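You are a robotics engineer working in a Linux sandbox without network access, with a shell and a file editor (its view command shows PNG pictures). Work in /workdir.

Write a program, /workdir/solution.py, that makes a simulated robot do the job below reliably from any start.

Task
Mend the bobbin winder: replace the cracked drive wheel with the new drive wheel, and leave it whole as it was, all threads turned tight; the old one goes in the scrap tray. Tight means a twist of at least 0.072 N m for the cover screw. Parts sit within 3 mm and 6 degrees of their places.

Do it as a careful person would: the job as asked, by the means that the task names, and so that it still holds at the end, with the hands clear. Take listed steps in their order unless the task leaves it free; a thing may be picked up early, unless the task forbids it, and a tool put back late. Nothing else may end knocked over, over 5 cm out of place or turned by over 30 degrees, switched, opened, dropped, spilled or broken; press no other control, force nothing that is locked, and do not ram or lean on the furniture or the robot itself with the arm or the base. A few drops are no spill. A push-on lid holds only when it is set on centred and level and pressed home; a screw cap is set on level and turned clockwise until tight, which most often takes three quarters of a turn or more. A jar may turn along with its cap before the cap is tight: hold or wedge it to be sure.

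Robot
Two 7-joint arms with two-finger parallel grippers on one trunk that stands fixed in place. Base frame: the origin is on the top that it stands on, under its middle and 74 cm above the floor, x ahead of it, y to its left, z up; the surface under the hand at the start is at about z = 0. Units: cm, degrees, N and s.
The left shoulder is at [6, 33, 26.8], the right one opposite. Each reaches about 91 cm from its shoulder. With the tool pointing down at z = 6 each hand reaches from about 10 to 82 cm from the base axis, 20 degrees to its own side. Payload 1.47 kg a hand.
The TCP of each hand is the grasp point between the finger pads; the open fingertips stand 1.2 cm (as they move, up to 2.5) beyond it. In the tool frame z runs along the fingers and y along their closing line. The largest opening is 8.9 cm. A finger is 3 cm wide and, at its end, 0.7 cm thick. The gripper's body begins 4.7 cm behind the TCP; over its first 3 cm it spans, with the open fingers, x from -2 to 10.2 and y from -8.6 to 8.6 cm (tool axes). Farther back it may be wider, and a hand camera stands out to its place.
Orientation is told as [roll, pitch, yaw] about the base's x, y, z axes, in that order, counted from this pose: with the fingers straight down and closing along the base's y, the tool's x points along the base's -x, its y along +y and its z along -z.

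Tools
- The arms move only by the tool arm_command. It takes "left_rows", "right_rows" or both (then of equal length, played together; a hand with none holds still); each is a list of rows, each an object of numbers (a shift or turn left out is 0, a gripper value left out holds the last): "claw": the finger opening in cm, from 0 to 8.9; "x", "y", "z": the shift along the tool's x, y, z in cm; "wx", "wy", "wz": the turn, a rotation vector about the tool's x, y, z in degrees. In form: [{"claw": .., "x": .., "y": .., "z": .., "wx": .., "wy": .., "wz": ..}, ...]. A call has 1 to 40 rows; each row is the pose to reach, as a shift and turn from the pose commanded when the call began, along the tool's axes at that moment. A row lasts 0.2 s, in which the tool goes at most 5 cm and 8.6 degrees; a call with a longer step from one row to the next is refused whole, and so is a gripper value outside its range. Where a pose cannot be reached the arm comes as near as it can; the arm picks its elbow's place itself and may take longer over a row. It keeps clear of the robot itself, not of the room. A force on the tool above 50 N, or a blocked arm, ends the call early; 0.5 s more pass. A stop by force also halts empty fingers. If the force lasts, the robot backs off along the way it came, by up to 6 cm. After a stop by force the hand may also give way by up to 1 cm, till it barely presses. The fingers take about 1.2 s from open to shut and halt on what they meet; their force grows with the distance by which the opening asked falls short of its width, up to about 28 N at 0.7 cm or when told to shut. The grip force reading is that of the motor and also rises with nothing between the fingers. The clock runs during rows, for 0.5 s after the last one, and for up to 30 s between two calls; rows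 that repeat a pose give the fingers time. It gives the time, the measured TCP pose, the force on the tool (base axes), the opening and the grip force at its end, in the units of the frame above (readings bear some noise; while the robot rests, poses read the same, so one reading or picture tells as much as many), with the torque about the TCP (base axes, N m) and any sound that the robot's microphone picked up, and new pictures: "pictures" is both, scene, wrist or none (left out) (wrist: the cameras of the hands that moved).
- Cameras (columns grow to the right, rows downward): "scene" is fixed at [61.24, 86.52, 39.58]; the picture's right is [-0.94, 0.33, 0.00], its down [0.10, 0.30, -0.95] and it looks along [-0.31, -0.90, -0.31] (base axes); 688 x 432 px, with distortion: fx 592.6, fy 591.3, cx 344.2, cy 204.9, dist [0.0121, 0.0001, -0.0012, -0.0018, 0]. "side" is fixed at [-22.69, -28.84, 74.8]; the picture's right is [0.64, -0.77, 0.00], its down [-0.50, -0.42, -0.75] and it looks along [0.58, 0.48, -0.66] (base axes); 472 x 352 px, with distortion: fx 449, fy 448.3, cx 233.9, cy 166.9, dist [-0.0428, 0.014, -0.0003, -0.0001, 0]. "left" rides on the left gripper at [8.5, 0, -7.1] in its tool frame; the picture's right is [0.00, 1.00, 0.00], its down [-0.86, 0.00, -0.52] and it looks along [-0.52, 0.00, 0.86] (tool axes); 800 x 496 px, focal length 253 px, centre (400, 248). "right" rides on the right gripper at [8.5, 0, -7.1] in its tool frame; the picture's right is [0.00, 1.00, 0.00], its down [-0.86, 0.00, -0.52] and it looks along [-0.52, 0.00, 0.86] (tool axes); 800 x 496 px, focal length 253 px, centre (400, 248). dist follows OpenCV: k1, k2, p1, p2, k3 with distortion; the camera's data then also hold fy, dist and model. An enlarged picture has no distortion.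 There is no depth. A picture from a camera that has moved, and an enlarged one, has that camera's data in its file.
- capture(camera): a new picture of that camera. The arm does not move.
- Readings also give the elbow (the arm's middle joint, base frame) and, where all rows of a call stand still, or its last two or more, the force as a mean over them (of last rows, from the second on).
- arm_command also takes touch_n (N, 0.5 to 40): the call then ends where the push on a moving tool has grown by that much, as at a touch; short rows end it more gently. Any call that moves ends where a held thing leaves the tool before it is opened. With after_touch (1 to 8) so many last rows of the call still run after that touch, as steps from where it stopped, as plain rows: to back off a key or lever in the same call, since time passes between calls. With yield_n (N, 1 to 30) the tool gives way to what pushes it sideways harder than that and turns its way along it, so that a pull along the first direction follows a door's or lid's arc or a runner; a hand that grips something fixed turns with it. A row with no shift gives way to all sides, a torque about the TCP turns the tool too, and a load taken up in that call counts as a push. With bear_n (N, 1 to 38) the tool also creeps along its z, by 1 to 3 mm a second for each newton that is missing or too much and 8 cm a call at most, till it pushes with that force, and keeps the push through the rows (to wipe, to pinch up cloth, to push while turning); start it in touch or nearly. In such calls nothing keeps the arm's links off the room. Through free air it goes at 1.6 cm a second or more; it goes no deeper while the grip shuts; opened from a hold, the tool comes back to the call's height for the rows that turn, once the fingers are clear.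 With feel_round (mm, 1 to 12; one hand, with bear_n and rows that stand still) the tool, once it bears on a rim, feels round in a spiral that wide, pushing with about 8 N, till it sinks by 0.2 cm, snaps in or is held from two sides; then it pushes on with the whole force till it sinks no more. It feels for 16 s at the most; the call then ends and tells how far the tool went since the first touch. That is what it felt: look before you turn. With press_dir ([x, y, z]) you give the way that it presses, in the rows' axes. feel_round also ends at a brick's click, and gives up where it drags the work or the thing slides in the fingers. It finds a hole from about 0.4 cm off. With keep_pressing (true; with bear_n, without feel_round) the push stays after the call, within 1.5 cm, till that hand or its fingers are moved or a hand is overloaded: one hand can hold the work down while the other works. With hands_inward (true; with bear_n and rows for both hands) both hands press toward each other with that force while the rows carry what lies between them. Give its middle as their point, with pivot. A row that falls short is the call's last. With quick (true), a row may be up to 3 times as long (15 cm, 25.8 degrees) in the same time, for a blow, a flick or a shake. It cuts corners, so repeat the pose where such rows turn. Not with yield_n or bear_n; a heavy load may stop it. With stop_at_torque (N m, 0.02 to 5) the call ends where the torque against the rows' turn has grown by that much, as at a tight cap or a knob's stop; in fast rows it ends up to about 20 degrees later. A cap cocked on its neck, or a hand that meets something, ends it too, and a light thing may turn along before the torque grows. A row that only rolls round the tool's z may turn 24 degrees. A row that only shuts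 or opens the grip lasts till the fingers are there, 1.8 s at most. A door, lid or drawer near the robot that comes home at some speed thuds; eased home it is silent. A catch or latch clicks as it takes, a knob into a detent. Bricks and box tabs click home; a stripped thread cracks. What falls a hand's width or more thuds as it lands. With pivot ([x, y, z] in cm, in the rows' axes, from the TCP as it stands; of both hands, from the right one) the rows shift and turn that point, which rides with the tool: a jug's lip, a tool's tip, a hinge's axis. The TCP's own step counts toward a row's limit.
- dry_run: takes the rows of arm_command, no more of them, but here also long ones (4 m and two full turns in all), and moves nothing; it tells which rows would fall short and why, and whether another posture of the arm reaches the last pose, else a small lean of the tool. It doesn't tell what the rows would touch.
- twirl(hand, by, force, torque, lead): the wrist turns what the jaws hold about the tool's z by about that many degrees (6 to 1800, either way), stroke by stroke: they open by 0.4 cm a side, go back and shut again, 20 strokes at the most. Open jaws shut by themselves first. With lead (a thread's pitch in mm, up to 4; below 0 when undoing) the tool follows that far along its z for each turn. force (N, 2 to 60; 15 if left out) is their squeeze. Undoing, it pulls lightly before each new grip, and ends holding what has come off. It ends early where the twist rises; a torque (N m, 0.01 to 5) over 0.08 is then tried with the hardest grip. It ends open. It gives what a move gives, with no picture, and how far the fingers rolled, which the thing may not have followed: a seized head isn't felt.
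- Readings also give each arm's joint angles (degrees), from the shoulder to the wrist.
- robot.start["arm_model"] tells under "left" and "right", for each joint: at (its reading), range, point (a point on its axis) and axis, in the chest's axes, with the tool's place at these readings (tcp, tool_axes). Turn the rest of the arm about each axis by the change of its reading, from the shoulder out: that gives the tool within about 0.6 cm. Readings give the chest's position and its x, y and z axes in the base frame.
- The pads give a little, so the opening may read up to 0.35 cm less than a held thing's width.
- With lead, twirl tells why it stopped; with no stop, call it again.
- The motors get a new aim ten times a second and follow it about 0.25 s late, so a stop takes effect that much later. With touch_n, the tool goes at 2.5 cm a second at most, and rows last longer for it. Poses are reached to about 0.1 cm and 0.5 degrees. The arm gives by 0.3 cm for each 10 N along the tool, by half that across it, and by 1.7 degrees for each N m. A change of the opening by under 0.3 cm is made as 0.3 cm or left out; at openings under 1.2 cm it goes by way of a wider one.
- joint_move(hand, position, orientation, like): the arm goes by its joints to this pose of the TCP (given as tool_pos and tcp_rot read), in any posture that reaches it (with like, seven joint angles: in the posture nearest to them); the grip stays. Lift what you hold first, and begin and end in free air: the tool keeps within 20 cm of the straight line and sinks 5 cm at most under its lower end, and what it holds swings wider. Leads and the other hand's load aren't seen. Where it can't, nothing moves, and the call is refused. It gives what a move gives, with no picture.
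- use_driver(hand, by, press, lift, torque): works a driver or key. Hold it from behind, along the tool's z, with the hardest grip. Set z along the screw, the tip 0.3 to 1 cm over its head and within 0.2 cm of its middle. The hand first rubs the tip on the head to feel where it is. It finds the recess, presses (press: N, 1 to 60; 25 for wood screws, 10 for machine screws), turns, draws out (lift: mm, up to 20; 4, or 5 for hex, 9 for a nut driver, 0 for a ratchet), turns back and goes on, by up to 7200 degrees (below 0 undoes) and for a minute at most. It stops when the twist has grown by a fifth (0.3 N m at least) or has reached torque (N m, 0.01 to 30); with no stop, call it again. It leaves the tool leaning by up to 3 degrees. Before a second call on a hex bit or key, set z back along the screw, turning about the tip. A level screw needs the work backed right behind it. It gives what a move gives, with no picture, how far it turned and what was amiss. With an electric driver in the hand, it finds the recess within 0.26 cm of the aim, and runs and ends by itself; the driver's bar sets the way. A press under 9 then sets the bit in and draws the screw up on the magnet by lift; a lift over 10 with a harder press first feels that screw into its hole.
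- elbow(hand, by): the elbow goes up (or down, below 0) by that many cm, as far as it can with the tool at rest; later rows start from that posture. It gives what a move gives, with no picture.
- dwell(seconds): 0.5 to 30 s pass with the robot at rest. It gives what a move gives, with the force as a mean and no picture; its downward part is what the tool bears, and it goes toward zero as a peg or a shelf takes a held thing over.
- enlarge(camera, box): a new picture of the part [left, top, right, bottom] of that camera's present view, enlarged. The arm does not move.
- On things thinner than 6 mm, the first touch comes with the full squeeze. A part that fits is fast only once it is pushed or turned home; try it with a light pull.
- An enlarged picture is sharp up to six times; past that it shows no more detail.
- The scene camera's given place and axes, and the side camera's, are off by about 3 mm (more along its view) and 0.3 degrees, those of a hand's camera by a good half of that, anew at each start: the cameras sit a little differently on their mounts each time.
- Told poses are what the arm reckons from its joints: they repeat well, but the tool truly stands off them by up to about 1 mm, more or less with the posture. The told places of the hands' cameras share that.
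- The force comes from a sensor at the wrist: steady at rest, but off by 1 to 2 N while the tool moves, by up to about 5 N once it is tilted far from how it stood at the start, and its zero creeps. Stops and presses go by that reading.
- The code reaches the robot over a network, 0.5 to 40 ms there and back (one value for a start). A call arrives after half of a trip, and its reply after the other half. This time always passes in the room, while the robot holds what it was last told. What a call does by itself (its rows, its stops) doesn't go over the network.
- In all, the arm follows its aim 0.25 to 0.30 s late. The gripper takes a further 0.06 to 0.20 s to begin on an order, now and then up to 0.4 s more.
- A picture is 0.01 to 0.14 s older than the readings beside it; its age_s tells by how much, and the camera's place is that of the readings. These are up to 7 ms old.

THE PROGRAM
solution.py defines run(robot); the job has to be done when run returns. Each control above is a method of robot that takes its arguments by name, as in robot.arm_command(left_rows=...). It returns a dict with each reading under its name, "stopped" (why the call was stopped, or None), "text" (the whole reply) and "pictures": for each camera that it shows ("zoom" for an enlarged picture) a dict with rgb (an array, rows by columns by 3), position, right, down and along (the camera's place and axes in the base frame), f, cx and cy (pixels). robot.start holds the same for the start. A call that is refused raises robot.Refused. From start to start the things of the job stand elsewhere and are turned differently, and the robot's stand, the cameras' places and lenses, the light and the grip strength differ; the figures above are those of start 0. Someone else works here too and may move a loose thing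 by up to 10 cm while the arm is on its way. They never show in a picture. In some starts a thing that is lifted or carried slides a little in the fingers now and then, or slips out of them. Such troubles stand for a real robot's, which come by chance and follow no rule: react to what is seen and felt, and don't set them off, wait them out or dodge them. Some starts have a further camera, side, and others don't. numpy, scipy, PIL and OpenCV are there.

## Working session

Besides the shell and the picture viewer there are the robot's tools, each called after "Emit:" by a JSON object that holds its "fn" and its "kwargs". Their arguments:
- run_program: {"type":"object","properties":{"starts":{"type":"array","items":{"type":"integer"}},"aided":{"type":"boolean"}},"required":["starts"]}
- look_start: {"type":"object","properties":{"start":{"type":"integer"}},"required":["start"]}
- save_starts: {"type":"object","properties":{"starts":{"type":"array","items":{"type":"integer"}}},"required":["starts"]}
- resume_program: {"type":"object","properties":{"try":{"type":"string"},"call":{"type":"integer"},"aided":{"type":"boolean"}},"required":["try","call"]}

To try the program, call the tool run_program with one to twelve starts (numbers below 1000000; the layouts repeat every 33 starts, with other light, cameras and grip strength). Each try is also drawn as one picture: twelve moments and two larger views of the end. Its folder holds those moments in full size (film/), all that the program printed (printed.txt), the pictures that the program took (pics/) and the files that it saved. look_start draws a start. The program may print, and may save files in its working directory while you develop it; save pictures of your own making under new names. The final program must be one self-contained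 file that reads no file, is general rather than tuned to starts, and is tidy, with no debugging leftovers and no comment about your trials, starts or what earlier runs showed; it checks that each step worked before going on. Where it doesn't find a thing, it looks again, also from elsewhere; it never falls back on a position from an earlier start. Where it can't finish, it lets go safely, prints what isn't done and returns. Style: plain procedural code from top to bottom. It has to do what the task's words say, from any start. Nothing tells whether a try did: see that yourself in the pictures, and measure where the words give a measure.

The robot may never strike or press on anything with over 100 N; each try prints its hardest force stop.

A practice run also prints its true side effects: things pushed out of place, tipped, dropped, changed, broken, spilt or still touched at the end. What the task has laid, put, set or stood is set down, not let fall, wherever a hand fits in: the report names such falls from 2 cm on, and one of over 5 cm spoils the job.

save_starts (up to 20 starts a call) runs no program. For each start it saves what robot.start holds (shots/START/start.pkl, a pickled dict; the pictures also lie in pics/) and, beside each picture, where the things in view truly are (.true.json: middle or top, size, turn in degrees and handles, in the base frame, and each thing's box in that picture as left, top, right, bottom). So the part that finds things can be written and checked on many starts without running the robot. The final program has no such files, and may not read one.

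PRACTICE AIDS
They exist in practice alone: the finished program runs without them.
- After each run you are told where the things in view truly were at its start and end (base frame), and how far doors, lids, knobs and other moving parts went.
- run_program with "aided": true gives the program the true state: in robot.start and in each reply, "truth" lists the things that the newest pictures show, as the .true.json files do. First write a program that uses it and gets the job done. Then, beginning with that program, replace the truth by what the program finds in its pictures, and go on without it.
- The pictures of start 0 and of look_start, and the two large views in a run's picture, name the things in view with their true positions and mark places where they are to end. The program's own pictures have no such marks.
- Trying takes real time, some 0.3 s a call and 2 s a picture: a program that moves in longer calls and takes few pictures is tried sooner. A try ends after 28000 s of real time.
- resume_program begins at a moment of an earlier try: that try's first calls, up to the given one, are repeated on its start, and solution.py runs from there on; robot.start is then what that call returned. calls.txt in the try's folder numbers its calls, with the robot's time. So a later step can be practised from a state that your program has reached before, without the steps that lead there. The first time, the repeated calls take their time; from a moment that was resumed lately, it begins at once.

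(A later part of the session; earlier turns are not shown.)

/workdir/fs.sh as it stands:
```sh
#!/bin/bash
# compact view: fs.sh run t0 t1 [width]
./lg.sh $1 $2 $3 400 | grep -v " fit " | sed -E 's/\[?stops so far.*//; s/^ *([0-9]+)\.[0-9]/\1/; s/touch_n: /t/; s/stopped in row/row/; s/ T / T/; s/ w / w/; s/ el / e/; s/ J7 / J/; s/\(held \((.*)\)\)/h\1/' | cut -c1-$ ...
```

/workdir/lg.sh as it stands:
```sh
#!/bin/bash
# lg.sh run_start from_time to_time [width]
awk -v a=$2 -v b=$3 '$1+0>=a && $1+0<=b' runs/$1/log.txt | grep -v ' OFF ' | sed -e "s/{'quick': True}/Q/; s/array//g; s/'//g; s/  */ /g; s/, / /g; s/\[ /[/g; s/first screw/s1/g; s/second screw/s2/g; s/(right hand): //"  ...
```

Emit:
{"fn": "run_program", "kwargs": {"starts": [78,79,80,83], "aided": true}}

```text
start 78: the program ran to its end; ended at 358 s after 421 calls; force stops 0; side effects: none; picture: runs/050_start78/film.png
truly, at the start (base frame, cm): bobbin winder middle [32.9, -13.7, 5.5], turned -4.0 degrees; new drive wheel middle [40.5, -38.9, 1.1], turned -108.0 degrees; wheel cover middle [29.9, -13.4, 6.9], turned -4.0 degrees; bobbin middle [29.9, -13.4, 10.0], turned -4.0 degrees; cover screw middle [25.5, -13.1, 8.0], turned -4.0 degrees; cover screw middle [34.3, -13.8, 8.0], turned -4.0 degrees; bobbin collar middle [29.9, -13.4, 9.0], turned -4.0 degrees; scrap top [16.5, -2.0, 0.4], turned -27.0 degrees; leaflet middle [52.5, 9.0, 13.3], turned -30.0 degrees; cross screwdriver middle [52.3, -24.5, 7.8], turned -38.0 degrees; scrap tray middle [16.5, -2.0, 1.1], turned -27.0 degrees
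truly, at the end (base frame, cm): bobbin winder middle [32.9, -13.7, 5.5], turned -5.0 degrees; new drive wheel middle [39.9, -1.4, 1.1], turned -2.0 degrees; wheel cover middle [29.9, -13.5, 6.9], turned -5.0 degrees; bobbin middle [33.0, -29.4, 0.6], turned 161.0 degrees; cover screw middle [25.5, -13.1, 8.0], turned -5.0 degrees; cover screw middle [34.3, -13.9, 8.0], turned -5.0 degrees; bobbin collar middle [32.0, 0.5, 0.5], turned 131.0 degrees; scrap top [16.5, -2.0, 0.4], turned -27.0 degrees; cross screwdriver middle [39.2, -13.5, 6.7], turned -151.0 degrees; leaflet middle [52.5, 9.0, 13.3], turned -30.0 degrees; scrap tray middle [16.5, -2.0, 1.1], turned -27.0 degrees
Trying again: the bobbin slipped out of the fingers.
  t 40.1 step 2
Trying again: the collar slipped out of the fingers.
  t 126.2 step 3
Trying again: the new wheel slipped out of the fingers.
  t 165.6 step 4
Trying again: the driver slipped out of the fingers.
  t 242.1 step 5
Trying again: the driver is nowhere to be seen.
  t 326.9 step 5
FAILED driver the hand cannot get at the driver
The bobbin winder is mended.
t 358.0 cpu 103

start 79: the program ran to its end; ended at 321 s after 509 calls; force stops 0; side effects: none; picture: runs/050_start79/film.png
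truly, at the start (base frame, cm): bobbin winder middle [22.1, -15.9, 5.5], turned -83.0 degrees; new drive wheel middle [-0.2, -18.2, 1.1], turned -47.0 degrees; wheel cover middle [21.7, -12.9, 6.9], turned -83.0 degrees; bobbin middle [21.7, -12.9, 10.0], turned -83.0 degrees; cover screw middle [21.2, -8.5, 8.0], turned -83.0 degrees; cover screw middle [22.3, -17.3, 8.0], turned -83.0 degrees; bobbin collar middle [21.8, -12.9, 9.0], turned -83.0 degrees; scrap top [13.0, 2.7, 0.4], turned -66.0 degrees; cross screwdriver middle [25.2, -40.6, 7.8], turned -85.0 degrees; leaflet middle [45.0, -25.6, 13.3], turned -96.0 degrees
truly, at the end (base frame, cm): bobbin winder middle [22.1, -15.9, 5.5], turned -83.0 degrees; new drive wheel middle [31.8, -1.9, 1.1], turned -81.0 degrees; wheel cover middle [21.7, -12.9, 6.9], turned -83.0 degrees; bobbin middle [27.7, 4.1, 0.6], turned -71.0 degrees; cover screw middle [21.2, -8.5, 8.0], turned -83.0 degrees; cover screw middle [22.3, -17.3, 8.0], turned -83.0 degrees; bobbin collar middle [21.8, -12.9, 9.0], turned -83.0 degrees; scrap top [13.0, 2.7, 0.4], turned -66.0 degrees; leaflet middle [45.0, -25.6, 13.3], turned -96.0 degrees; cross screwdriver middle [31.9, -20.6, 1.2], turned -8.0 degrees
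Trying again: the bobbin slipped out of the fingers.
  t 69.7 step 2
Trying again: the left hand cannot get at the winder to hold it down.
  t 94.0 step 3
Trying again: the left hand cannot get at the winder to hold it down.
  t 127.7 step 3
FAILED collar the left hand cannot get at the winder to hold it down
Trying again: the new wheel slipped out of the fingers.
  t 225.3 step 4
Trying again: the driver slipped out of the fingers.
  t 264.3 step 5
Trying again: the hand cannot get at the driver.
  t 287.3 step 5
FAILED driver the hand cannot get at the driver
The bobbin winder is mended.
t 321.1 cpu 158

start 80: the program ran to its end; ended at 492 s after 608 calls; force stops 0; side effects: none; picture: runs/050_start80/film.png
truly, at the start (base frame, cm): bobbin winder middle [23.5, -8.6, 5.5], turned -2.0 degrees; new drive wheel middle [26.7, -28.1, 1.1], turned -121.0 degrees; wheel cover middle [20.5, -8.5, 6.9], turned -2.0 degrees; bobbin middle [20.5, -8.5, 10.0], turned -2.0 degrees; cover screw middle [16.1, -8.3, 8.0], turned -2.0 degrees; cover screw middle [24.9, -8.7, 8.0], turned -2.0 degrees; bobbin collar middle [20.5, -8.5, 9.0], turned -2.0 degrees; scrap top [11.4, 14.0, 0.4], turned -82.0 degrees; cross screwdriver middle [42.5, -24.9, 7.8], turned -46.0 degrees; leaflet middle [44.6, 3.1, 13.3], turned -47.0 degrees; scrap tray middle [11.4, 14.0, 1.1], turned -82.0 degrees
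truly, at the end (base frame, cm): bobbin winder middle [23.5, -8.6, 5.5], turned -2.0 degrees; new drive wheel middle [29.7, -20.2, 1.1], turned 64.0 degrees; wheel cover middle [20.5, -8.5, 6.9], turned -2.0 degrees; bobbin middle [22.5, -3.5, 6.1], turned 9.0 degrees; cover screw middle [16.1, -8.3, 8.0], turned -2.0 degrees; cover screw middle [24.9, -8.7, 8.0], turned -2.0 degrees; bobbin collar middle [35.5, -36.5, 0.5], turned 85.0 degrees; scrap top [11.4, 14.0, 0.4], turned -82.0 degrees; leaflet middle [44.6, 3.1, 13.3], turned -47.0 degrees; cross screwdriver middle [36.9, -16.8, 1.2], turned -40.0 degrees
Trying again: the bobbin slipped out of the fingers.
  t 38.0 step 2
Trying again: the hand cannot get at the bobbin.
  t 42.8 step 2
FAILED bobbin the hand cannot get at the bobbin
Trying again: the collar slipped out of the fingers.
  t 92.5 step 3
Trying again: the new wheel slipped out of the fingers.
  t 145.5 step 4
Trying again: the driver slipped out of the fingers.
  t 192.8 step 5
Trying again: cannot get a good hold of the driver.
  t 336.8 step 5
FAILED driver the hand cannot get at the driver
The bobbin winder is mended.
t 492.4 cpu 116

start 83: the program ran to its end; ended at 312 s after 409 calls; force stops 0; side effects: none; picture: runs/050_start83/film.png
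truly, at the start (base frame, cm): bobbin winder middle [15.1, -19.0, 5.5], turned -25.0 degrees; new drive wheel middle [35.4, -14.0, 1.1], turned -37.0 degrees; wheel cover middle [12.4, -17.7, 6.9], turned -25.0 degrees; bobbin middle [12.4, -17.7, 10.0], turned -25.0 degrees; cover screw middle [8.4, -15.9, 8.0], turned -25.0 degrees; cover screw middle [16.4, -19.6, 8.0], turned -25.0 degrees; bobbin collar middle [12.4, -17.7, 9.0], turned -25.0 degrees; scrap top [21.1, 5.4, 0.4], turned 44.0 degrees; cross screwdriver middle [46.7, -30.5, 7.8], turned -51.0 degrees; leaflet middle [48.8, 3.6, 13.3], turned -55.0 degrees; scrap tray middle [21.1, 5.4, 1.1], turned 44.0 degrees
truly, at the end (base frame, cm): bobbin winder middle [15.1, -19.0, 5.5], turned -25.0 degrees; new drive wheel middle [32.4, -21.8, 1.1], turned -81.0 degrees; wheel cover middle [12.4, -17.8, 6.9], turned -25.0 degrees; bobbin middle [25.5, -7.7, 0.6], turned 118.0 degrees; cover screw middle [8.4, -15.9, 8.0], turned -25.0 degrees; cover screw middle [16.4, -19.6, 8.0], turned -25.0 degrees; bobbin collar middle [32.5, -31.7, 0.5], turned -131.0 degrees; scrap top [21.1, 5.4, 0.4], turned 44.0 degrees; cross screwdriver middle [38.5, -19.0, 1.2], turned 144.0 degrees; leaflet middle [48.8, 3.6, 13.3], turned -55.0 degrees; scrap tray middle [21.1, 5.4, 1.1], turned 44.0 degrees
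Trying again: the bobbin slipped out of the fingers.
  t 46.3 step 2
Trying again: the collar slipped out of the fingers.
  t 110.2 step 3
Trying again: the fingers did not close on the new wheel.
  t 152.4 step 4
Trying again: the driver slipped out of the fingers.
  t 188.4 step 5
Trying again: cannot get a good look at the stand.
  t 255.8 step 5
FAILED driver the driver has not stayed where it was put
The bobbin winder is mended.
t 312.2 cpu 36
```

```bash
cd /workdir && cat > rs.sh <<'E'
#!/bin/bash
# rescue view: rs.sh RUN t0 t1 [w]
./fs.sh $1 $2 $3 400 | grep -E " > |RECOG|MISHAP|DROP|STRAYS|unreach" | sed -E 's/ #[0-9]+//; s/<run_path>.//; s/unreachable \[\(r [0-9]+\)\]/U/; s/\(right hand\)//' | awk '/ U /{u++; if(u<=2)print; next}{if(u>2)print "   ..."u" U"; u=0; print}' | cut -c1-${4:-150}
E
chmod +x rs.sh; ./rs.sh 050_start78 38 360 | head -60; ./fs.sh 050_start79 0 31 170 | grep -E "search|measured" | cut -c1-150; ./fs.sh 050_start79 85 95 210 | grep unreach | awk 'NR%8==1' | head -8
```

```text
38 DROP bobbin 4
40 MISHAP Mishap: the bobbin slipped out of the fingers
44 > take bobbin 
44 STRAYS 010_wide bobbin 5 [32.4 -21.89 0. ] [40.9 -11.51 5.5 ] [10.38 2.64 0. ] [11.81 1.74 0. ] cpu 1.1
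44 RECOG 11 bobbin [32.4 -21.89 0. ] True [32.39 -22. 0.58] 0 [] cpu 0.5
44 > drag bobbin 
56 > take bobbin 
56 STRAYS 013_wide bobbin 16 [32.28 -22.84 0. ] [32.55 -20.28 0.4 ] [31.56 -20.93 0. ] [48.19 -25.86 0.4 ] cpu 0.7
56 RECOG 14 bobbin [32.28 -22.84 0. ] False [] cpu 0.2
56 RECOG 15 bobbin [32.55 -20.28 0.4 ] False [] cpu 0.2
56 RECOG 16 bobbin [31.56 -20.93 0. ] False [] cpu 0.2
56 RECOG 17 bobbin [48.19 -25.86 0.4 ] False [] cpu 0.4
56 > hunt bobbin 
60 STRAYS 018_wide bobbin 9 [32.45 -21.94 0. ] [40.72 -11.32 5.5 ] [50.87 -19.57 0. ] [38.59 11.73 8.4 ] cpu 1.0
60 RECOG 19 bobbin [32.45 -21.94 0. ] True [32.37 -22.09 0.58] 0 [] cpu 0.5
70 > park bobbin 32
77 > take bobbin 
93 unreachable [(l 12)] [25.38 -15.41 11.19] 24 (row 8: the arm would meet the other arm; short by 2.2 cm and 6.0 degrees; no clear postur
124 DROP collar 4
126 MISHAP Mishap: the collar slipped out of the fingers
133 > take collar 
133 STRAYS 025_wide collar 10 [38.16 -30.37 0. ] [55.05 -18.06 0. ] [40.97 -11.61 5.5 ] [49.24 -17.84 0. ] cpu 1.2
133 RECOG 26 collar [38.16 -30.37 0. ] True [38.17 -30.4 0.43] 0 [] cpu 0.5
152 > take new wheel 
164 DROP new wheel 6
165 MISHAP Mishap: the new wheel slipped out of the fingers
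170 > take new wheel 
170 STRAYS 030_wide new wheel 3 [40.53 -10.46 5.5 ] [36.93 -23.64 0. ] [63.17 -36.12 0. ] cpu 1.1
170 RECOG 31 new wheel [40.53 -10.46 5.5 ] True [39.08 -9.21 7.7 ] 90 [([36.9 -21.7 2.1] 90)] cpu 1.6
170 > drag new wheel 
174 STRAYS 033_wide new wheel 7 [41.81 -10.1 5.5 ] [31.5 -13.09 8.4 ] [36.39 -14. 5.5 ] [44.1 3.61 0.4 ] cpu 1.1
174 RECOG 34 new wheel [41.81 -10.1 5.5 ] False [([36.9 -21.7 2.1] 90)] cpu 1.4
174 RECOG 35 new wheel [31.5 -13.09 8.4 ] False [([36.9 -21.7 2.1] 90)] cpu 0.8
174 RECOG 36 new wheel [36.39 -14. 5.5 ] False [([36.9 -21.7 2.1] 90)] cpu 1.2
174 RECOG 37 new wheel [44.1 3.61 0.4 ] False [([36.9 -21.7 2.1] 90)] cpu 1.5
174 > hunt new wheel 
182 STRAYS 038_wide new wheel 6 [41.05 -10.71 5.5 ] [22.16 -5.93 0. ] [53.93 3.19 8.4 ] [57.42 -36.98 0. ] cpu 1.0
182 RECOG 39 new wheel [41.05 -10.71 5.5 ] False [([36.9 -21.7 2.1] 90)] cpu 1.5
182 RECOG 40 new wheel [22.16 -5.93 0. ] False [([36.9 -21.7 2.1] 90)] cpu 1.2
182 RECOG 41 new wheel [53.93 3.19 8.4 ] False [([36.9 -21.7 2.1] 90)] cpu 1.2
182 RECOG 42 new wheel [57.42 -36.98 0. ] False [([36.9 -21.7 2.1] 90)] cpu 1.3
190 STRAYS 043_wide new wheel 9 [41. -11.15 5.5 ] [56.12 -3.41 0.4 ] [61.03 -1.06 8.4 ] [36.48 -22.75 0. ] cpu 1.0
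190 RECOG 44 new wheel [41. -11.15 5.5 ] False [([36.9 -21.7 2.1] 90)] cpu 1.2
190 RECOG 45 new wheel [56.12 -3.41 0.4 ] False [([36.9 -21.7 2.1] 90)] cpu 1.3
190 RECOG 46 new wheel [61.03 -1.06 8.4 ] False [([36.9 -21.7 2.1] 90)] cpu 1.3
190 RECOG 47 new wheel [36.48 -22.75 0. ] True [36.86 -21.69 2.2 ] 90 [([36.9 -21.7 2.1] 90)] cpu 1.3
206 > take new wheel 
206 STRAYS 049_wide new wheel 10 [37.45 -25.15 0. ] [29.32 -18.43 5.5 ] [29.98 -15.01 8.4 ] [50.02 -17.03 0. ] cpu 1.0
206 RECOG 50 new wheel [37.45 -25.15 0. ] True [37.34 -25.08 1.07] 0 [([37.3 -25.1 1.1] 0)] cpu 1.4
216 > park new wheel 0
224 > take driver 
239 DROP driver 4
242 MISHAP Mishap: the driver slipped out of the fingers
245 > take driver 
245 STRAYS 054_wide driver 3 [38.85 -12.79 5.5 ] [43.36 3.94 0.4 ] [41.67 10.07 8.4 ] cpu 1.2
245 RECOG 55 driver [38.85 -12.79 5.5 ] False [([39.7 -14.4 6.7] 90)] cpu 0.5
245 RECOG 56 driver [43.36 3.94 0.4 ] False [([39.7 -14.4 6.7] 90)] cpu 0.5
245 RECOG 57 driver [41.67 10.07 8.4 ] False [([39.7 -14.4 6.7] 90)] cpu 0.5
245 > hunt driver 
249 STRAYS 058_wide driver 4 [38.18 -12. 5.5 ] [48.56 0.96 0.4 ] [43.23 9.23 8.4 ] [5.63 31.49 0. ] cpu 1.0
7 #9 search winder 001_wide 0.66 [22.35 -12.51 0. ] -84
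7 #9 search winder 002_wide 0.39 [21.72 -13.14 0. ] -84
7 #9 search tray 001_wide 0.83 [13.22 2.93 0. ] 114
7 #9 search tray 002_wide 0.48 [12.48 3.67 0. ] 114
7 #9 search stand 001_wide 0.03 [26.86 -26.76 0. ] 72
7 #9 search stand 002_wide 0.55 [25.33 -40.48 0. ] -88
7 #9 search new wheel 001_wide 0.57 [0.2 -17.8 0. ] 0
7 #9 search new wheel 002_wide 0.43 [-0.4 -18. -0. ] 0
7 #9 search leaflet 004_wide 0.6 [36. -24. 0.] -96
18 #15 measured winder False [22.35 -12.51 0. ] -84.0 [8.8 8.8] [(in winder [22.1 -15.9 5.5] -83.0 0) (ive wheel [-0.2 -18.2 1.1] -47.0 0) (eel cover 
18 #16 search winder 006_wide 0.59 [21.72 -13.14 0. ] -84
18 #17 measured winder True [21.62 -13.14 0.01] -82.3 [8.99 8.69] [(in winder [22.1 -15.9 5.5] -83.0 0) (ive wheel [-0.2 -18.2 1.1] -47.0 0) (eel cove
```

```bash
cd /workdir && for p in 008 009 010; do grep " fit ${p}_" runs/050_start79/log.txt | grep -o "'all': [0-9.]*" | cut -c8- | tr '\n' ' '; echo; done; ./fs.sh 050_start79 88 128 400 | grep -E "unreach" | sed -E 's/^[0-9]+ #[0-9]+ unreachable//; s/short by.*//' | awk 'NR%5==1' | head -12; ./fs.sh 050_start79 80 130 150 | grep -v unreach | tail -9;  ./fs.sh 050_start78 44 56 140 | grep " r "
```

```text
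0.69 0.28 0.46 0.45 0.4 0.24 0.21 0.31 0.43 0.16 0.24 0.29 0.22 0.19 0.14 0.22 0.26 0.18 0.26 0.18 0.25 0.16 0.13 0.18 0.22 
0.38 0.18 0.18 0.38 0.59 0.19 0.22 0.24 0.6 0.2 0.15 0.29 0.24 0.15 0.2 0.19 0.25 0.19 0.27 0.14 0.23 0.11 0.18 0.22 0.23 
0.41 0.22 0.35 0.66 0.36 0.17 0.65 0.29 0.36 0.17 0.3 0.48 0.22 0.15 0.21 0.17 0.4 0.25 0.24 0.24 0.21 0.13 0.17 0.23 0.17 0.92 
94 #70 r 13 Q [41.71 -38.12 27.86] [-0.3 11.8 172.1] F [0.0 -0.3 -0.6] T0.01 w4.56 e53 J16 
94 #70 MISHAP <run_path>.Cramped: the left hand cannot get at the winder to hold it down
94 #72 truth [(in winder [22.1 -15.9 5.5] -83.0 0) (ive wheel [-0.2 -18.2 1.1] -47.0 0) (eel cover [21.7 -12.9 6.9] -83.0 0) (bobbin [27.7 4.1 0.6] -7
125 #73 r 1 [41.71 -38.12 27.85] [-0.3 11.8 172.1] F [0.1 -0.4 -0.5] T0.02 w7.56 e53 J16 
125 #74 r 1 {t10} [41.71 -38.12 27.84] [-0.3 11.8 172.1] F [0.1 -0.4 -0.4] T0.02 w7.56 e53 J16 
126 #75 elbow [-5.71 -37.8 53.78]
127 #77 r 1 Q [41.69 -38.12 27.94] [0.1 12.1 171.7] F [0.3 -0.2 -0.4] T0.01 w7.56 e54 J12 
127 #77 MISHAP <run_path>.Cramped: the left hand cannot get at the winder to hold it down
127 #79 truth [(in winder [22.1 -15.9 5.5] -83.0 0) (ive wheel [-0.2 -18.2 1.1] -47.0 0) (eel cover [21.7 -12.9 6.9] -83.0 0) (bobbin [27.7 4.1 0.6] -
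48 #48 r 5 Q [32.44 -23.25 9.59] [0.3 1.1 90.0] F [0.0 0.0 0.4] T0.0 w0.0 e53 J86 
49 #51 r 1 Q [32.33 -23.3 4.79] [0.3 1.1 90.0] F [0.1 0.1 -0.1] T0.0 w0.0 e55 J87 
51 #52 r 9 {t4} [32.44 -23.27 3.55] [0.3 1.0 90.0] F [0.1 -0.2 0.8] T-0.02 w0.0 e56 J89 row 8 TOUCH 
55 #54 r 16 {t15} [31.32 -29.26 3.46] [0.3 1.1 90.0] F [0.1 0.0 -0.1] T-0.01 w0.0 e55 J77 
```

Emit:
{"fn": "look_start", "kwargs": {"start": 79}}

```text
time_s: 0.0
left_tool_pos: [46.23, 0.02, 31.09]
left_tcp_rot: [0.2, 0.1, 0.0]
left_ft_force: [-0.1, 0.1, 0.1]
left_wrist_torque: [-0.01, -0.01, 0.0]
left_width: 8.88
left_finger_force: 0.1
left_joint angles: [28.4, 8.4, 12.0, 93.3, -1.8, 78.7, -139.4]
left_elbow: [13.71, 27.59, 55.01]
right_tool_pos: [37.22, -49.11, 36.96]
right_tcp_rot: [0.0, 0.0, 0.0]
right_ft_force: [0.0, 0.1, 0.0]
right_wrist_torque: [-0.01, 0.0, 0.0]
right_width: 8.88
right_finger_force: 0.1
right_joint angles: [-57.2, -26.5, 22.4, 116.7, 9.8, 88.0, 142.6]
right_elbow: [3.0, -24.61, 55.21]
chest position: [0.01, -0.0, 26.79]
chest axes: [[1.0, 0.0, 0.0], [0.0, 1.0, 0.0], [0.0, 0.0, 1.0]]
pictures: runs/051_start79/pics/000_scene.png, runs/051_start79/pics/000_right.png, runs/051_start79/pics/000_left.png, runs/051_start79/pics/000_side.png
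```

```bash
cd /workdir && wc -l src/*.py dev.py && cat src/p1.py
```

```text
  324 src/p1.py
  263 src/p2.py
  266 src/p3.py
  856 src/p4.py
  131 dev.py
 1840 total
"""Mend the bobbin winder: take it apart, swap the drive wheel, and put it together again.

The right hand does the work and looks with its own camera before every grasp and every fit.
The left hand holds the winder down while the collar is pulled. Units: cm, degrees, N, N m.
A pose is a pair of a position and a rotation matrix in the base frame.
"""
import itertools

import cv2
import numpy as np
from scipy.spatial.transform import Rotation

UP = np.array([0.0, 0.0, 1.0])
ZERO = np.zeros(3)
LEVEL = np.eye(3)
DOWN = np.diag([-1.0, 1.0, -1.0])
BASE = {'left': np.array([6.0, 33.0, 0.0]), 'right': np.array([6.0, -33.0, 0.0])}
LENS_PLACE = np.array([8.5, 0.0, -7.1])
LENS_AXES = np.array([[0.0, -0.856, -0.517], [1.0, 0.0, 0.0], [0.0, -0.517, 0.856]])

SPINDLE_TIP = 11.04
SCREWS = {'first screw': 4.4, 'second screw': -4.4}
THREAD, PITCH = 6 * 360, 0.07
SEAT = {'old wheel': 5.82, 'new wheel': 5.82, 'cover': 5.5, 'collar': 8.54, 'bobbin': 9.39, 'driver': 0.5}
HEAD_TIGHT, HEAD_FREE = 8.8, 9.25    # heights of a screw's top
RECESS, SCREW_LENGTH = 0.32, 1.6
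PRESS = 0.33                        # how far the screwdriver's tip is aimed under the floor of a recess
POST_TOP, COVER_TOP = 8.12, 8.4
HUNG = {name: ('cover', np.array([x, 0, 3.3]), LEVEL) for name, x in SCREWS.items()}
STAND_TOP = 3.98
TRAY_FLOOR = 0.4
TIGHT = 0.15                        # the twist to reach: twice what counts as tight
GOOD_MATCH, FAIR_MATCH = 0.65, 0.45   # shares of a thing's edges that a picture has to show
FIXED = (0, 0, 0, 0, 0, 0)
TRIES = 6
SLIPPED = 'left the tool'           # how the robot tells that the fingers have lost a thing
LOOKOUTS = [(0, 32), (50, 32), (-35, 32), (25, 48), (75, 36, -40), (10, 24)]
NUDGES = [ZERO, (0.5, 0, 0), (-0.5, 0, 0), (0, 0.5, 0), (0, -0.5, 0)]

now = {}                # the newest readings, and the robot itself
aim = {}                # the pose last commanded to each hand
where = {}              # for each thing, what it rests on or is held by, and its pose on that
lost = set()            # the things that have fallen, and lie no one knows how
views = []              # the first wide pictures of the table
unwound = dict.fromkeys(SCREWS, 0)      # how far each screw is turned out
twisted = {}            # for each thing, how far the hand's yaw on it was from the thing's own heading
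mount = np.zeros(6)     # how the right camera sits off its told place: shift, then turn


class Mishap(Exception):
    """A step did not work out."""


class Cramped(Mishap):
    """A hand cannot get where it is needed."""


# ---------------------------------------------------------------- geometry

def unit(v):
    return v / np.linalg.norm(v, axis=-1, keepdims=True)


def turn(vector):
    return Rotation.from_rotvec(vector, degrees=True).as_matrix()


def rotvec(matrix):
    return Rotation.from_matrix(matrix).as_rotvec(degrees=True)


def spin(angle):
    return turn([0, 0, angle])


def wrap(angle):
    return (angle + 180) % 360 - 180


def heading(v):
    return np.degrees(np.arctan2(v[1], v[0]))


def span(a, b):
    """Distance between two points, seen from above."""
    return float(np.hypot(a[0] - b[0], a[1] - b[1]))


def at_height(p, z):
    return np.array([p[0], p[1], z], float)


def attitude(yaw, lean=0.0):
    """Tool axes with the fingers down, leaned about their closing line."""
    return spin(yaw) @ turn([0, lean, 0]) @ DOWN


def yaw_of(axes):
    return heading(axes[:, 1]) - 90


def tilt_of(axes):
    return np.degrees(np.arccos(np.clip(axes[2, 2], -1, 1)))


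def fingertip(width):
    """How far the fingertips stand beyond the TCP at this opening."""
    return np.sqrt(5.5 ** 2 - (width / 2 - 0.9) ** 2) - 3.0


def compose(a, b):
    return a[0] + a[1] @ b[0], a[1] @ b[1]


def inverse(a):
    return -a[0] @ a[1], a[1].T


def raised(pose, by):
    return pose[0] + by * UP, pose[1]


def tool_pose(hand='right'):
    axes = Rotation.from_euler('xyz', now[hand + '_tcp_rot'], degrees=True).as_matrix() @ DOWN
    return np.array(now[hand + '_tool_pos'], float), axes


def pose_of(name, changes=()):
    """A thing's pose in the base frame, with trial changes to it and to what it rests on."""
    if name in ('table', 'hand'):
        return tool_pose() if name == 'hand' else (ZERO, LEVEL)
    support, at, axes = where[name]
    if name in changes:
        at, axes = at + changes[name][:3], turn(changes[name][3:]) @ axes
    return compose(pose_of(support, changes), (at, axes))


def attach(name, support, pose=None):
    """Note that a thing now rests on this support, at this pose in the base frame."""
    where[name] = (support, *compose(inverse(pose_of(support)), pose or pose_of(name)))


def lose(name):
    attach(name, 'table')
    lost.add(name)


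def is_lying(name):
    return tilt_of(pose_of(name)[1]) > 25


def family(name):
    """A thing and all that rests on it."""
    return [name] + [member for other in where if where[other][0] == name for member in family(other)]


def in_hand():
    return next((name for name in where if where[name][0] == 'hand'), None)


def slant():
    """How far the held thing is from upright in the fingers; below 0 where its top is toward the camera."""
    axes = DOWN @ where[in_hand()][2]
    return tilt_of(axes) * (1 if axes[0, 2] > 0.1 else -1)


# ---------------------------------------------------------------- shapes of the things

def lathe(at, axes, profile, rings=(), sides=()):
    """A round solid; rings (r, z, points) and sides (r, z0, z1, points) are its visible edges."""
    return dict(at=at, axes=axes, profile=np.array(profile, float), rings=rings, sides=sides)


def block(at, axes, low, high, edges=False, wall=np.inf):
    """A box; with a wall's thickness it is hollow and open below."""
    return dict(at=at, axes=axes, low=np.array(low, float), high=np.array(high, float), edges=edges, wall=wall)


def bobbin(at, axes):
    profile = [(1.283, 0), (1.283, 0.14), (1.177, 0.141), (1.177, 1.069), (1.283, 1.07), (1.283, 1.16)]
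    rings = [(1.283, 0.14, 40), (1.283, 1.07, 40), (1.283, 1.161, 50), (0.314, 1.161, 20)]
    return [lathe(at, axes, profile, rings)]


def collar(at, axes):
    profile = [(1.511, 0.02), (1.511, 0.826), (1.465, 0.889)]
    rings = [(1.511, 0.02, 50), (1.511, 0.826, 50), (1.465, 0.89, 30), (0.305, 0.89, 24)]
    return [lathe(at, axes, profile, rings, [(1.511, 0.2, 0.7, 3)])]


def wheel(at, axes):
    profile = [(2, 0), (2.2, 0.2), (2.2, 0.7), (2, 0.9), (0.9, 0.911), (0.9, 2), (0.8, 2.1)]
    rings = [(2.2, 0.2, 50), (2.2, 0.7, 30), (1.712, 0.912, 60), (0.8, 2.101, 20), (0.433, 2.101, 24),
             (1.712, -0.001, 60), (0.433, -0.001, 24)]
    return [lathe(at, axes, profile, rings, [(0.9, 1.1, 1.9, 4)])]


def cover(at, axes):
    return [block(at, axes, [-5.41, -2.9, 0], [5.41, 2.9, 2.9], True, 0.3),
            block(at, axes @ DOWN, [-5.11, -2.6, -2.6], [5.11, 2.6, 0], True, 0),
            lathe(at, axes, [(0.48, 2.8), (0.48, 2.9)], [(0.48, 2.901, 16)])]


def screw(at, axes):
    """A screw, with its origin in the middle of the head's top."""
    profile = [(0.2, -SCREW_LENGTH), (0.2, -0.381), (0.44, -0.38), (0.44, -0.09), (0.345, 0)]
    rings = [(0.44, -0.09, 26), (0.345, 0.001, 22), (0.28, 0.001, 22), (0.2, -SCREW_LENGTH, 12)]
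    return [lathe(at, axes, profile, rings, [(0.44, -0.35, -0.12, 4), (0.2, -1.5, -0.5, 10)])]


def driver(at, axes):
    """The screwdriver, with its origin at the tip."""
    profile = [(0.06, 0), (0.24, 0.35), (0.24, 1.1), (0.3, 1.413), (0.3, 6.969), (0.59, 6.97),
               (1.257, 7.471), (1.257, 14.1), (1.1, 14.45)]
    rings = [(0.3, 1.413, 30), (1.257, 7.471, 50), (1.103, 14.451, 50)]
    return [lathe(at, axes, profile, rings, [(0.3, 1.6, 6, 20), (1.292, 7.9, 13.7, 14)])]


def stand(at, axes):
    """The screwdriver's stand, with its origin on the table under the screwdriver's hole."""
    holes = [lathe(at + x * axes[:, 0], axes, [(r, 3.9), (r, STAND_TOP)], [(r, STAND_TOP + 0.001, 24)])
             for x, r in ((0, 0.376), (-3.5, 0.312), (-6, 0.312))]
    return [block(at, axes, [-7.49, -2.48, 0], [2.5, 2.48, STAND_TOP], True), *holes]


def winder(at, axes):
    """The bare winder's works, with the origin on the table under the spindle."""
    spindle = lathe(at, axes, [(0.415, 5.5), (0.415, 8.51), (0.283, 8.56), (0.283, 10.94), (0.183, SPINDLE_TIP)],
                    [(0.283, 10.94, 24), (0.183, SPINDLE_TIP + 0.001, 16), (0.415, 8.51, 16)], [(0.283, 8.8, 10.7, 10)])
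    posts = [lathe(at + x * axes[:, 0], axes, [(0.55, 5.5), (0.55, 8.02), (0.45, POST_TOP)],
                   [(0.245, POST_TOP + 0.001, 20), (0.55, 8.02, 20)], [(0.55, 6, 7.8, 4)]) for x in SCREWS.values()]
    pinion = lathe(at + 2.755 * axes[:, 0], axes, [(0.495, 5.5), (0.495, 6.8), (0.355, 6.96)], [(0.355, 6.961, 14)])
    return [spindle, *posts, pinion]


def body(at, axes):
    """The winder's body: a box whose rounded top edges show as outlines against the table."""
    rims = [lathe(at + axes @ start, axes @ turn(swing), [(0.5, 0), (0.5, length)], sides=[(0.5, 1, length - 1, n)])
            for start, swing, length, n in (([-6.5, 5.5, 5], [0, 90, 0], 19, 24), ([-6.5, -5.5, 5], [0, 90, 0], 19, 24),
                                            ([-6.5, 5.5, 5], [90, 0, 0], 11, 12), ([12.5, 5.5, 5], [90, 0, 0], 11, 12))]
    return [*rims, block(at, axes, [-7, -6, 0], [13, 6, 5]), block(at, axes, [-6.5, -5.5, 0], [12.5, 5.5, 5.49])]


def fingers(at, axes):
    half, tip = now['right_width'] / 2, fingertip(now['right_width']) + 0.05
    return [block(at, axes, [-1.55, half - 0.05, -5], [1.55, half + 1.3, tip]),
            block(at, axes, [-1.55, -half - 1.3, -5], [1.55, 0.05 - half, tip])]


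SHAPE = {'bobbin': bobbin, 'collar': collar, 'old wheel': wheel, 'new wheel': wheel, 'cover': cover,
         'first screw': screw, 'second screw': screw, 'driver': driver, 'stand': stand,
         'winder': winder, 'body': body}


def bounds(name, axes):
    """The low and high corners of the box round a thing that is turned this way about its origin."""
    solid = SHAPE[name](ZERO, LEVEL)[0]
    if 'profile' in solid:
        points = [(r * np.cos(a), r * np.sin(a), z) for r, z in solid['profile'] for a in np.arange(24) * np.pi / 12]
    else:
        points = list(itertools.product(*zip(solid['low'], solid['high'])))
    return (points @ axes.T).min(0), (points @ axes.T).max(0)


def size_of(name, axes=LEVEL):
    return np.ptp(bounds(name, axes), axis=0)


def resting(name, at, axes):
    """The pose of a thing that is turned this way and lies with its middle over a place."""
    low, high = bounds(name, axes)
    return at - at_height((low + high) / 2, low[2]), axes


# How each thing looks from above: patches of (colour, height, middle, half size, from, to), where
# from and to bound the distance from the rectangle of that half size.
ROUND = (0, 0)
SIGNS = {
    'winder': [('cream', 5.5, (3, 0), (10, 6), -1.6, -0.3), ('table', 5.5, (3, 0), (10, 6), 0.4, 2),
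               ('red', 5.6, (10.2, 3), ROUND, -1, 1.4)],
    'tray': [('red', 1.6, ROUND, (5.5, 4.5), -2.5, 0), ('not red', 1.6, ROUND, (5.5, 4.5), 0.4, 1.5),
             ('table', 1.6, ROUND, (5.5, 4.5), 0.4, 2.5)],
    'stand': [('yellow', 15, ROUND, ROUND, -1, 1.1), ('yellow', 8.3, ROUND, ROUND, -1, 1.1),
              ('wood', STAND_TOP, (-2.5, 0), (5, 2.5), -3, 0),
              ('table', STAND_TOP, (-2.5, 0), (5, 2.5), 0.4, 2)],
    'leaflet': [('table', 0, (0, -1.5), (21, 1.4), -2, 0), ('not table', 0, (0, 1.5), (21, 1.4), -2, 0),
                ('not table', 0, (0, 9.6), (21, 9.6), -10, 0), ('table', 0, (0, 9.6), (21, 9.6), 0, 3)],
    'new wheel': [('dark', 0.7, ROUND, ROUND, 1.7, 2.2), ('not table', 0.9, ROUND, ROUND, -1, 2),
                  ('not dark', 1.3, ROUND, ROUND, -1, 1.4), ('table', 0.6, ROUND, ROUND, 2.6, 3.4)],
}
HEADINGS = {'winder': range(0, 360, 4), 'tray': range(0, 180, 6), 'stand': range(0, 360, 8),
            'leaflet': range(-180, 0, 3), 'new wheel': [0]}

# What a thing may fall on, as colour and height, and the turns in which it may then lie.
FLOORS = [('table', 0.0), ('red', TRAY_FLOOR), ('cream', 5.5), ('grey', COVER_TOP)]
RESTS = {name: [(0, -tilt, 0) for tilt in tilts] + [(90, 0, 0)] * (name == 'cover')
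         for names, tilts in ((['bobbin', 'collar'], (0, 90)), (['old wheel', 'new wheel'], (0, 90, 135, 180)),
                              (['cover'], (0, 90, 180)), (['driver'], [90]), (SCREWS, (78, 180))) for name in names}

# The room that each thing takes: boxes of (middle, half size, height).
BULK = {
    'winder': [((3, 0), (10, 6), 5.5), (ROUND, (0.3, 0.3), SPINDLE_TIP), (ROUND, (5, 0.6), 8.2)],
    'body': [((10.2, 3), (0.4, 0.4), 11), ((10.2, -3), (1, 1), 9.5)],
    'cover': [(ROUND, (5.4, 2.9), 2.9)],
    'first screw': [(ROUND, (0.45, 0.45), 0)],
    'second screw': [(ROUND, (0.45, 0.45), 0)],
    'collar': [(ROUND, (1.4, 1.4), 0.9)],
    'bobbin': [(ROUND, (1.2, 1.2), 1.2)],
    'old wheel': [(ROUND, (2, 2), 2.1)],
    'new wheel': [(ROUND, (2, 2), 2.1)],
    'driver': [(ROUND, (1.3, 1.3), 14.6)],
    'stand': [((-2.5, 0), (5, 2.5), STAND_TOP), ((-2.5, 0), (7.5, 1.5), 0.7)],
    'tray': [(ROUND, (5.5, 4.5), TRAY_FLOOR), *[((x, 0), (0.2, 4.5), 2.2) for x in (-5.3, 5.3)],
             *[((0, y), (5.5, 0.2), 2.2) for y in (-4.3, 4.3)]],
    'leaflet': [((0, 9.65), (21, 9.65), 26.5)],
    'wall': [((0, 50), (200, 50), 200)],
}

# How each thing is held: its width, the fingertips' height over its foot, and the opening beforehand.
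GRIP = {'bobbin': (2.56, 0.22, 4.6), 'collar': (3.0, 0.16, 4.8), 'cover': (5.8, 1.0, 8.0),
        'old wheel': (1.8, 1.1, 3.4), 'new wheel': (1.8, 1.1, 3.4), 'driver': (2.6, 9.8, 5.0),
        'first screw': (0.88, -0.3, 2.0), 'second screw': (0.88, -0.3, 2.0)}
```

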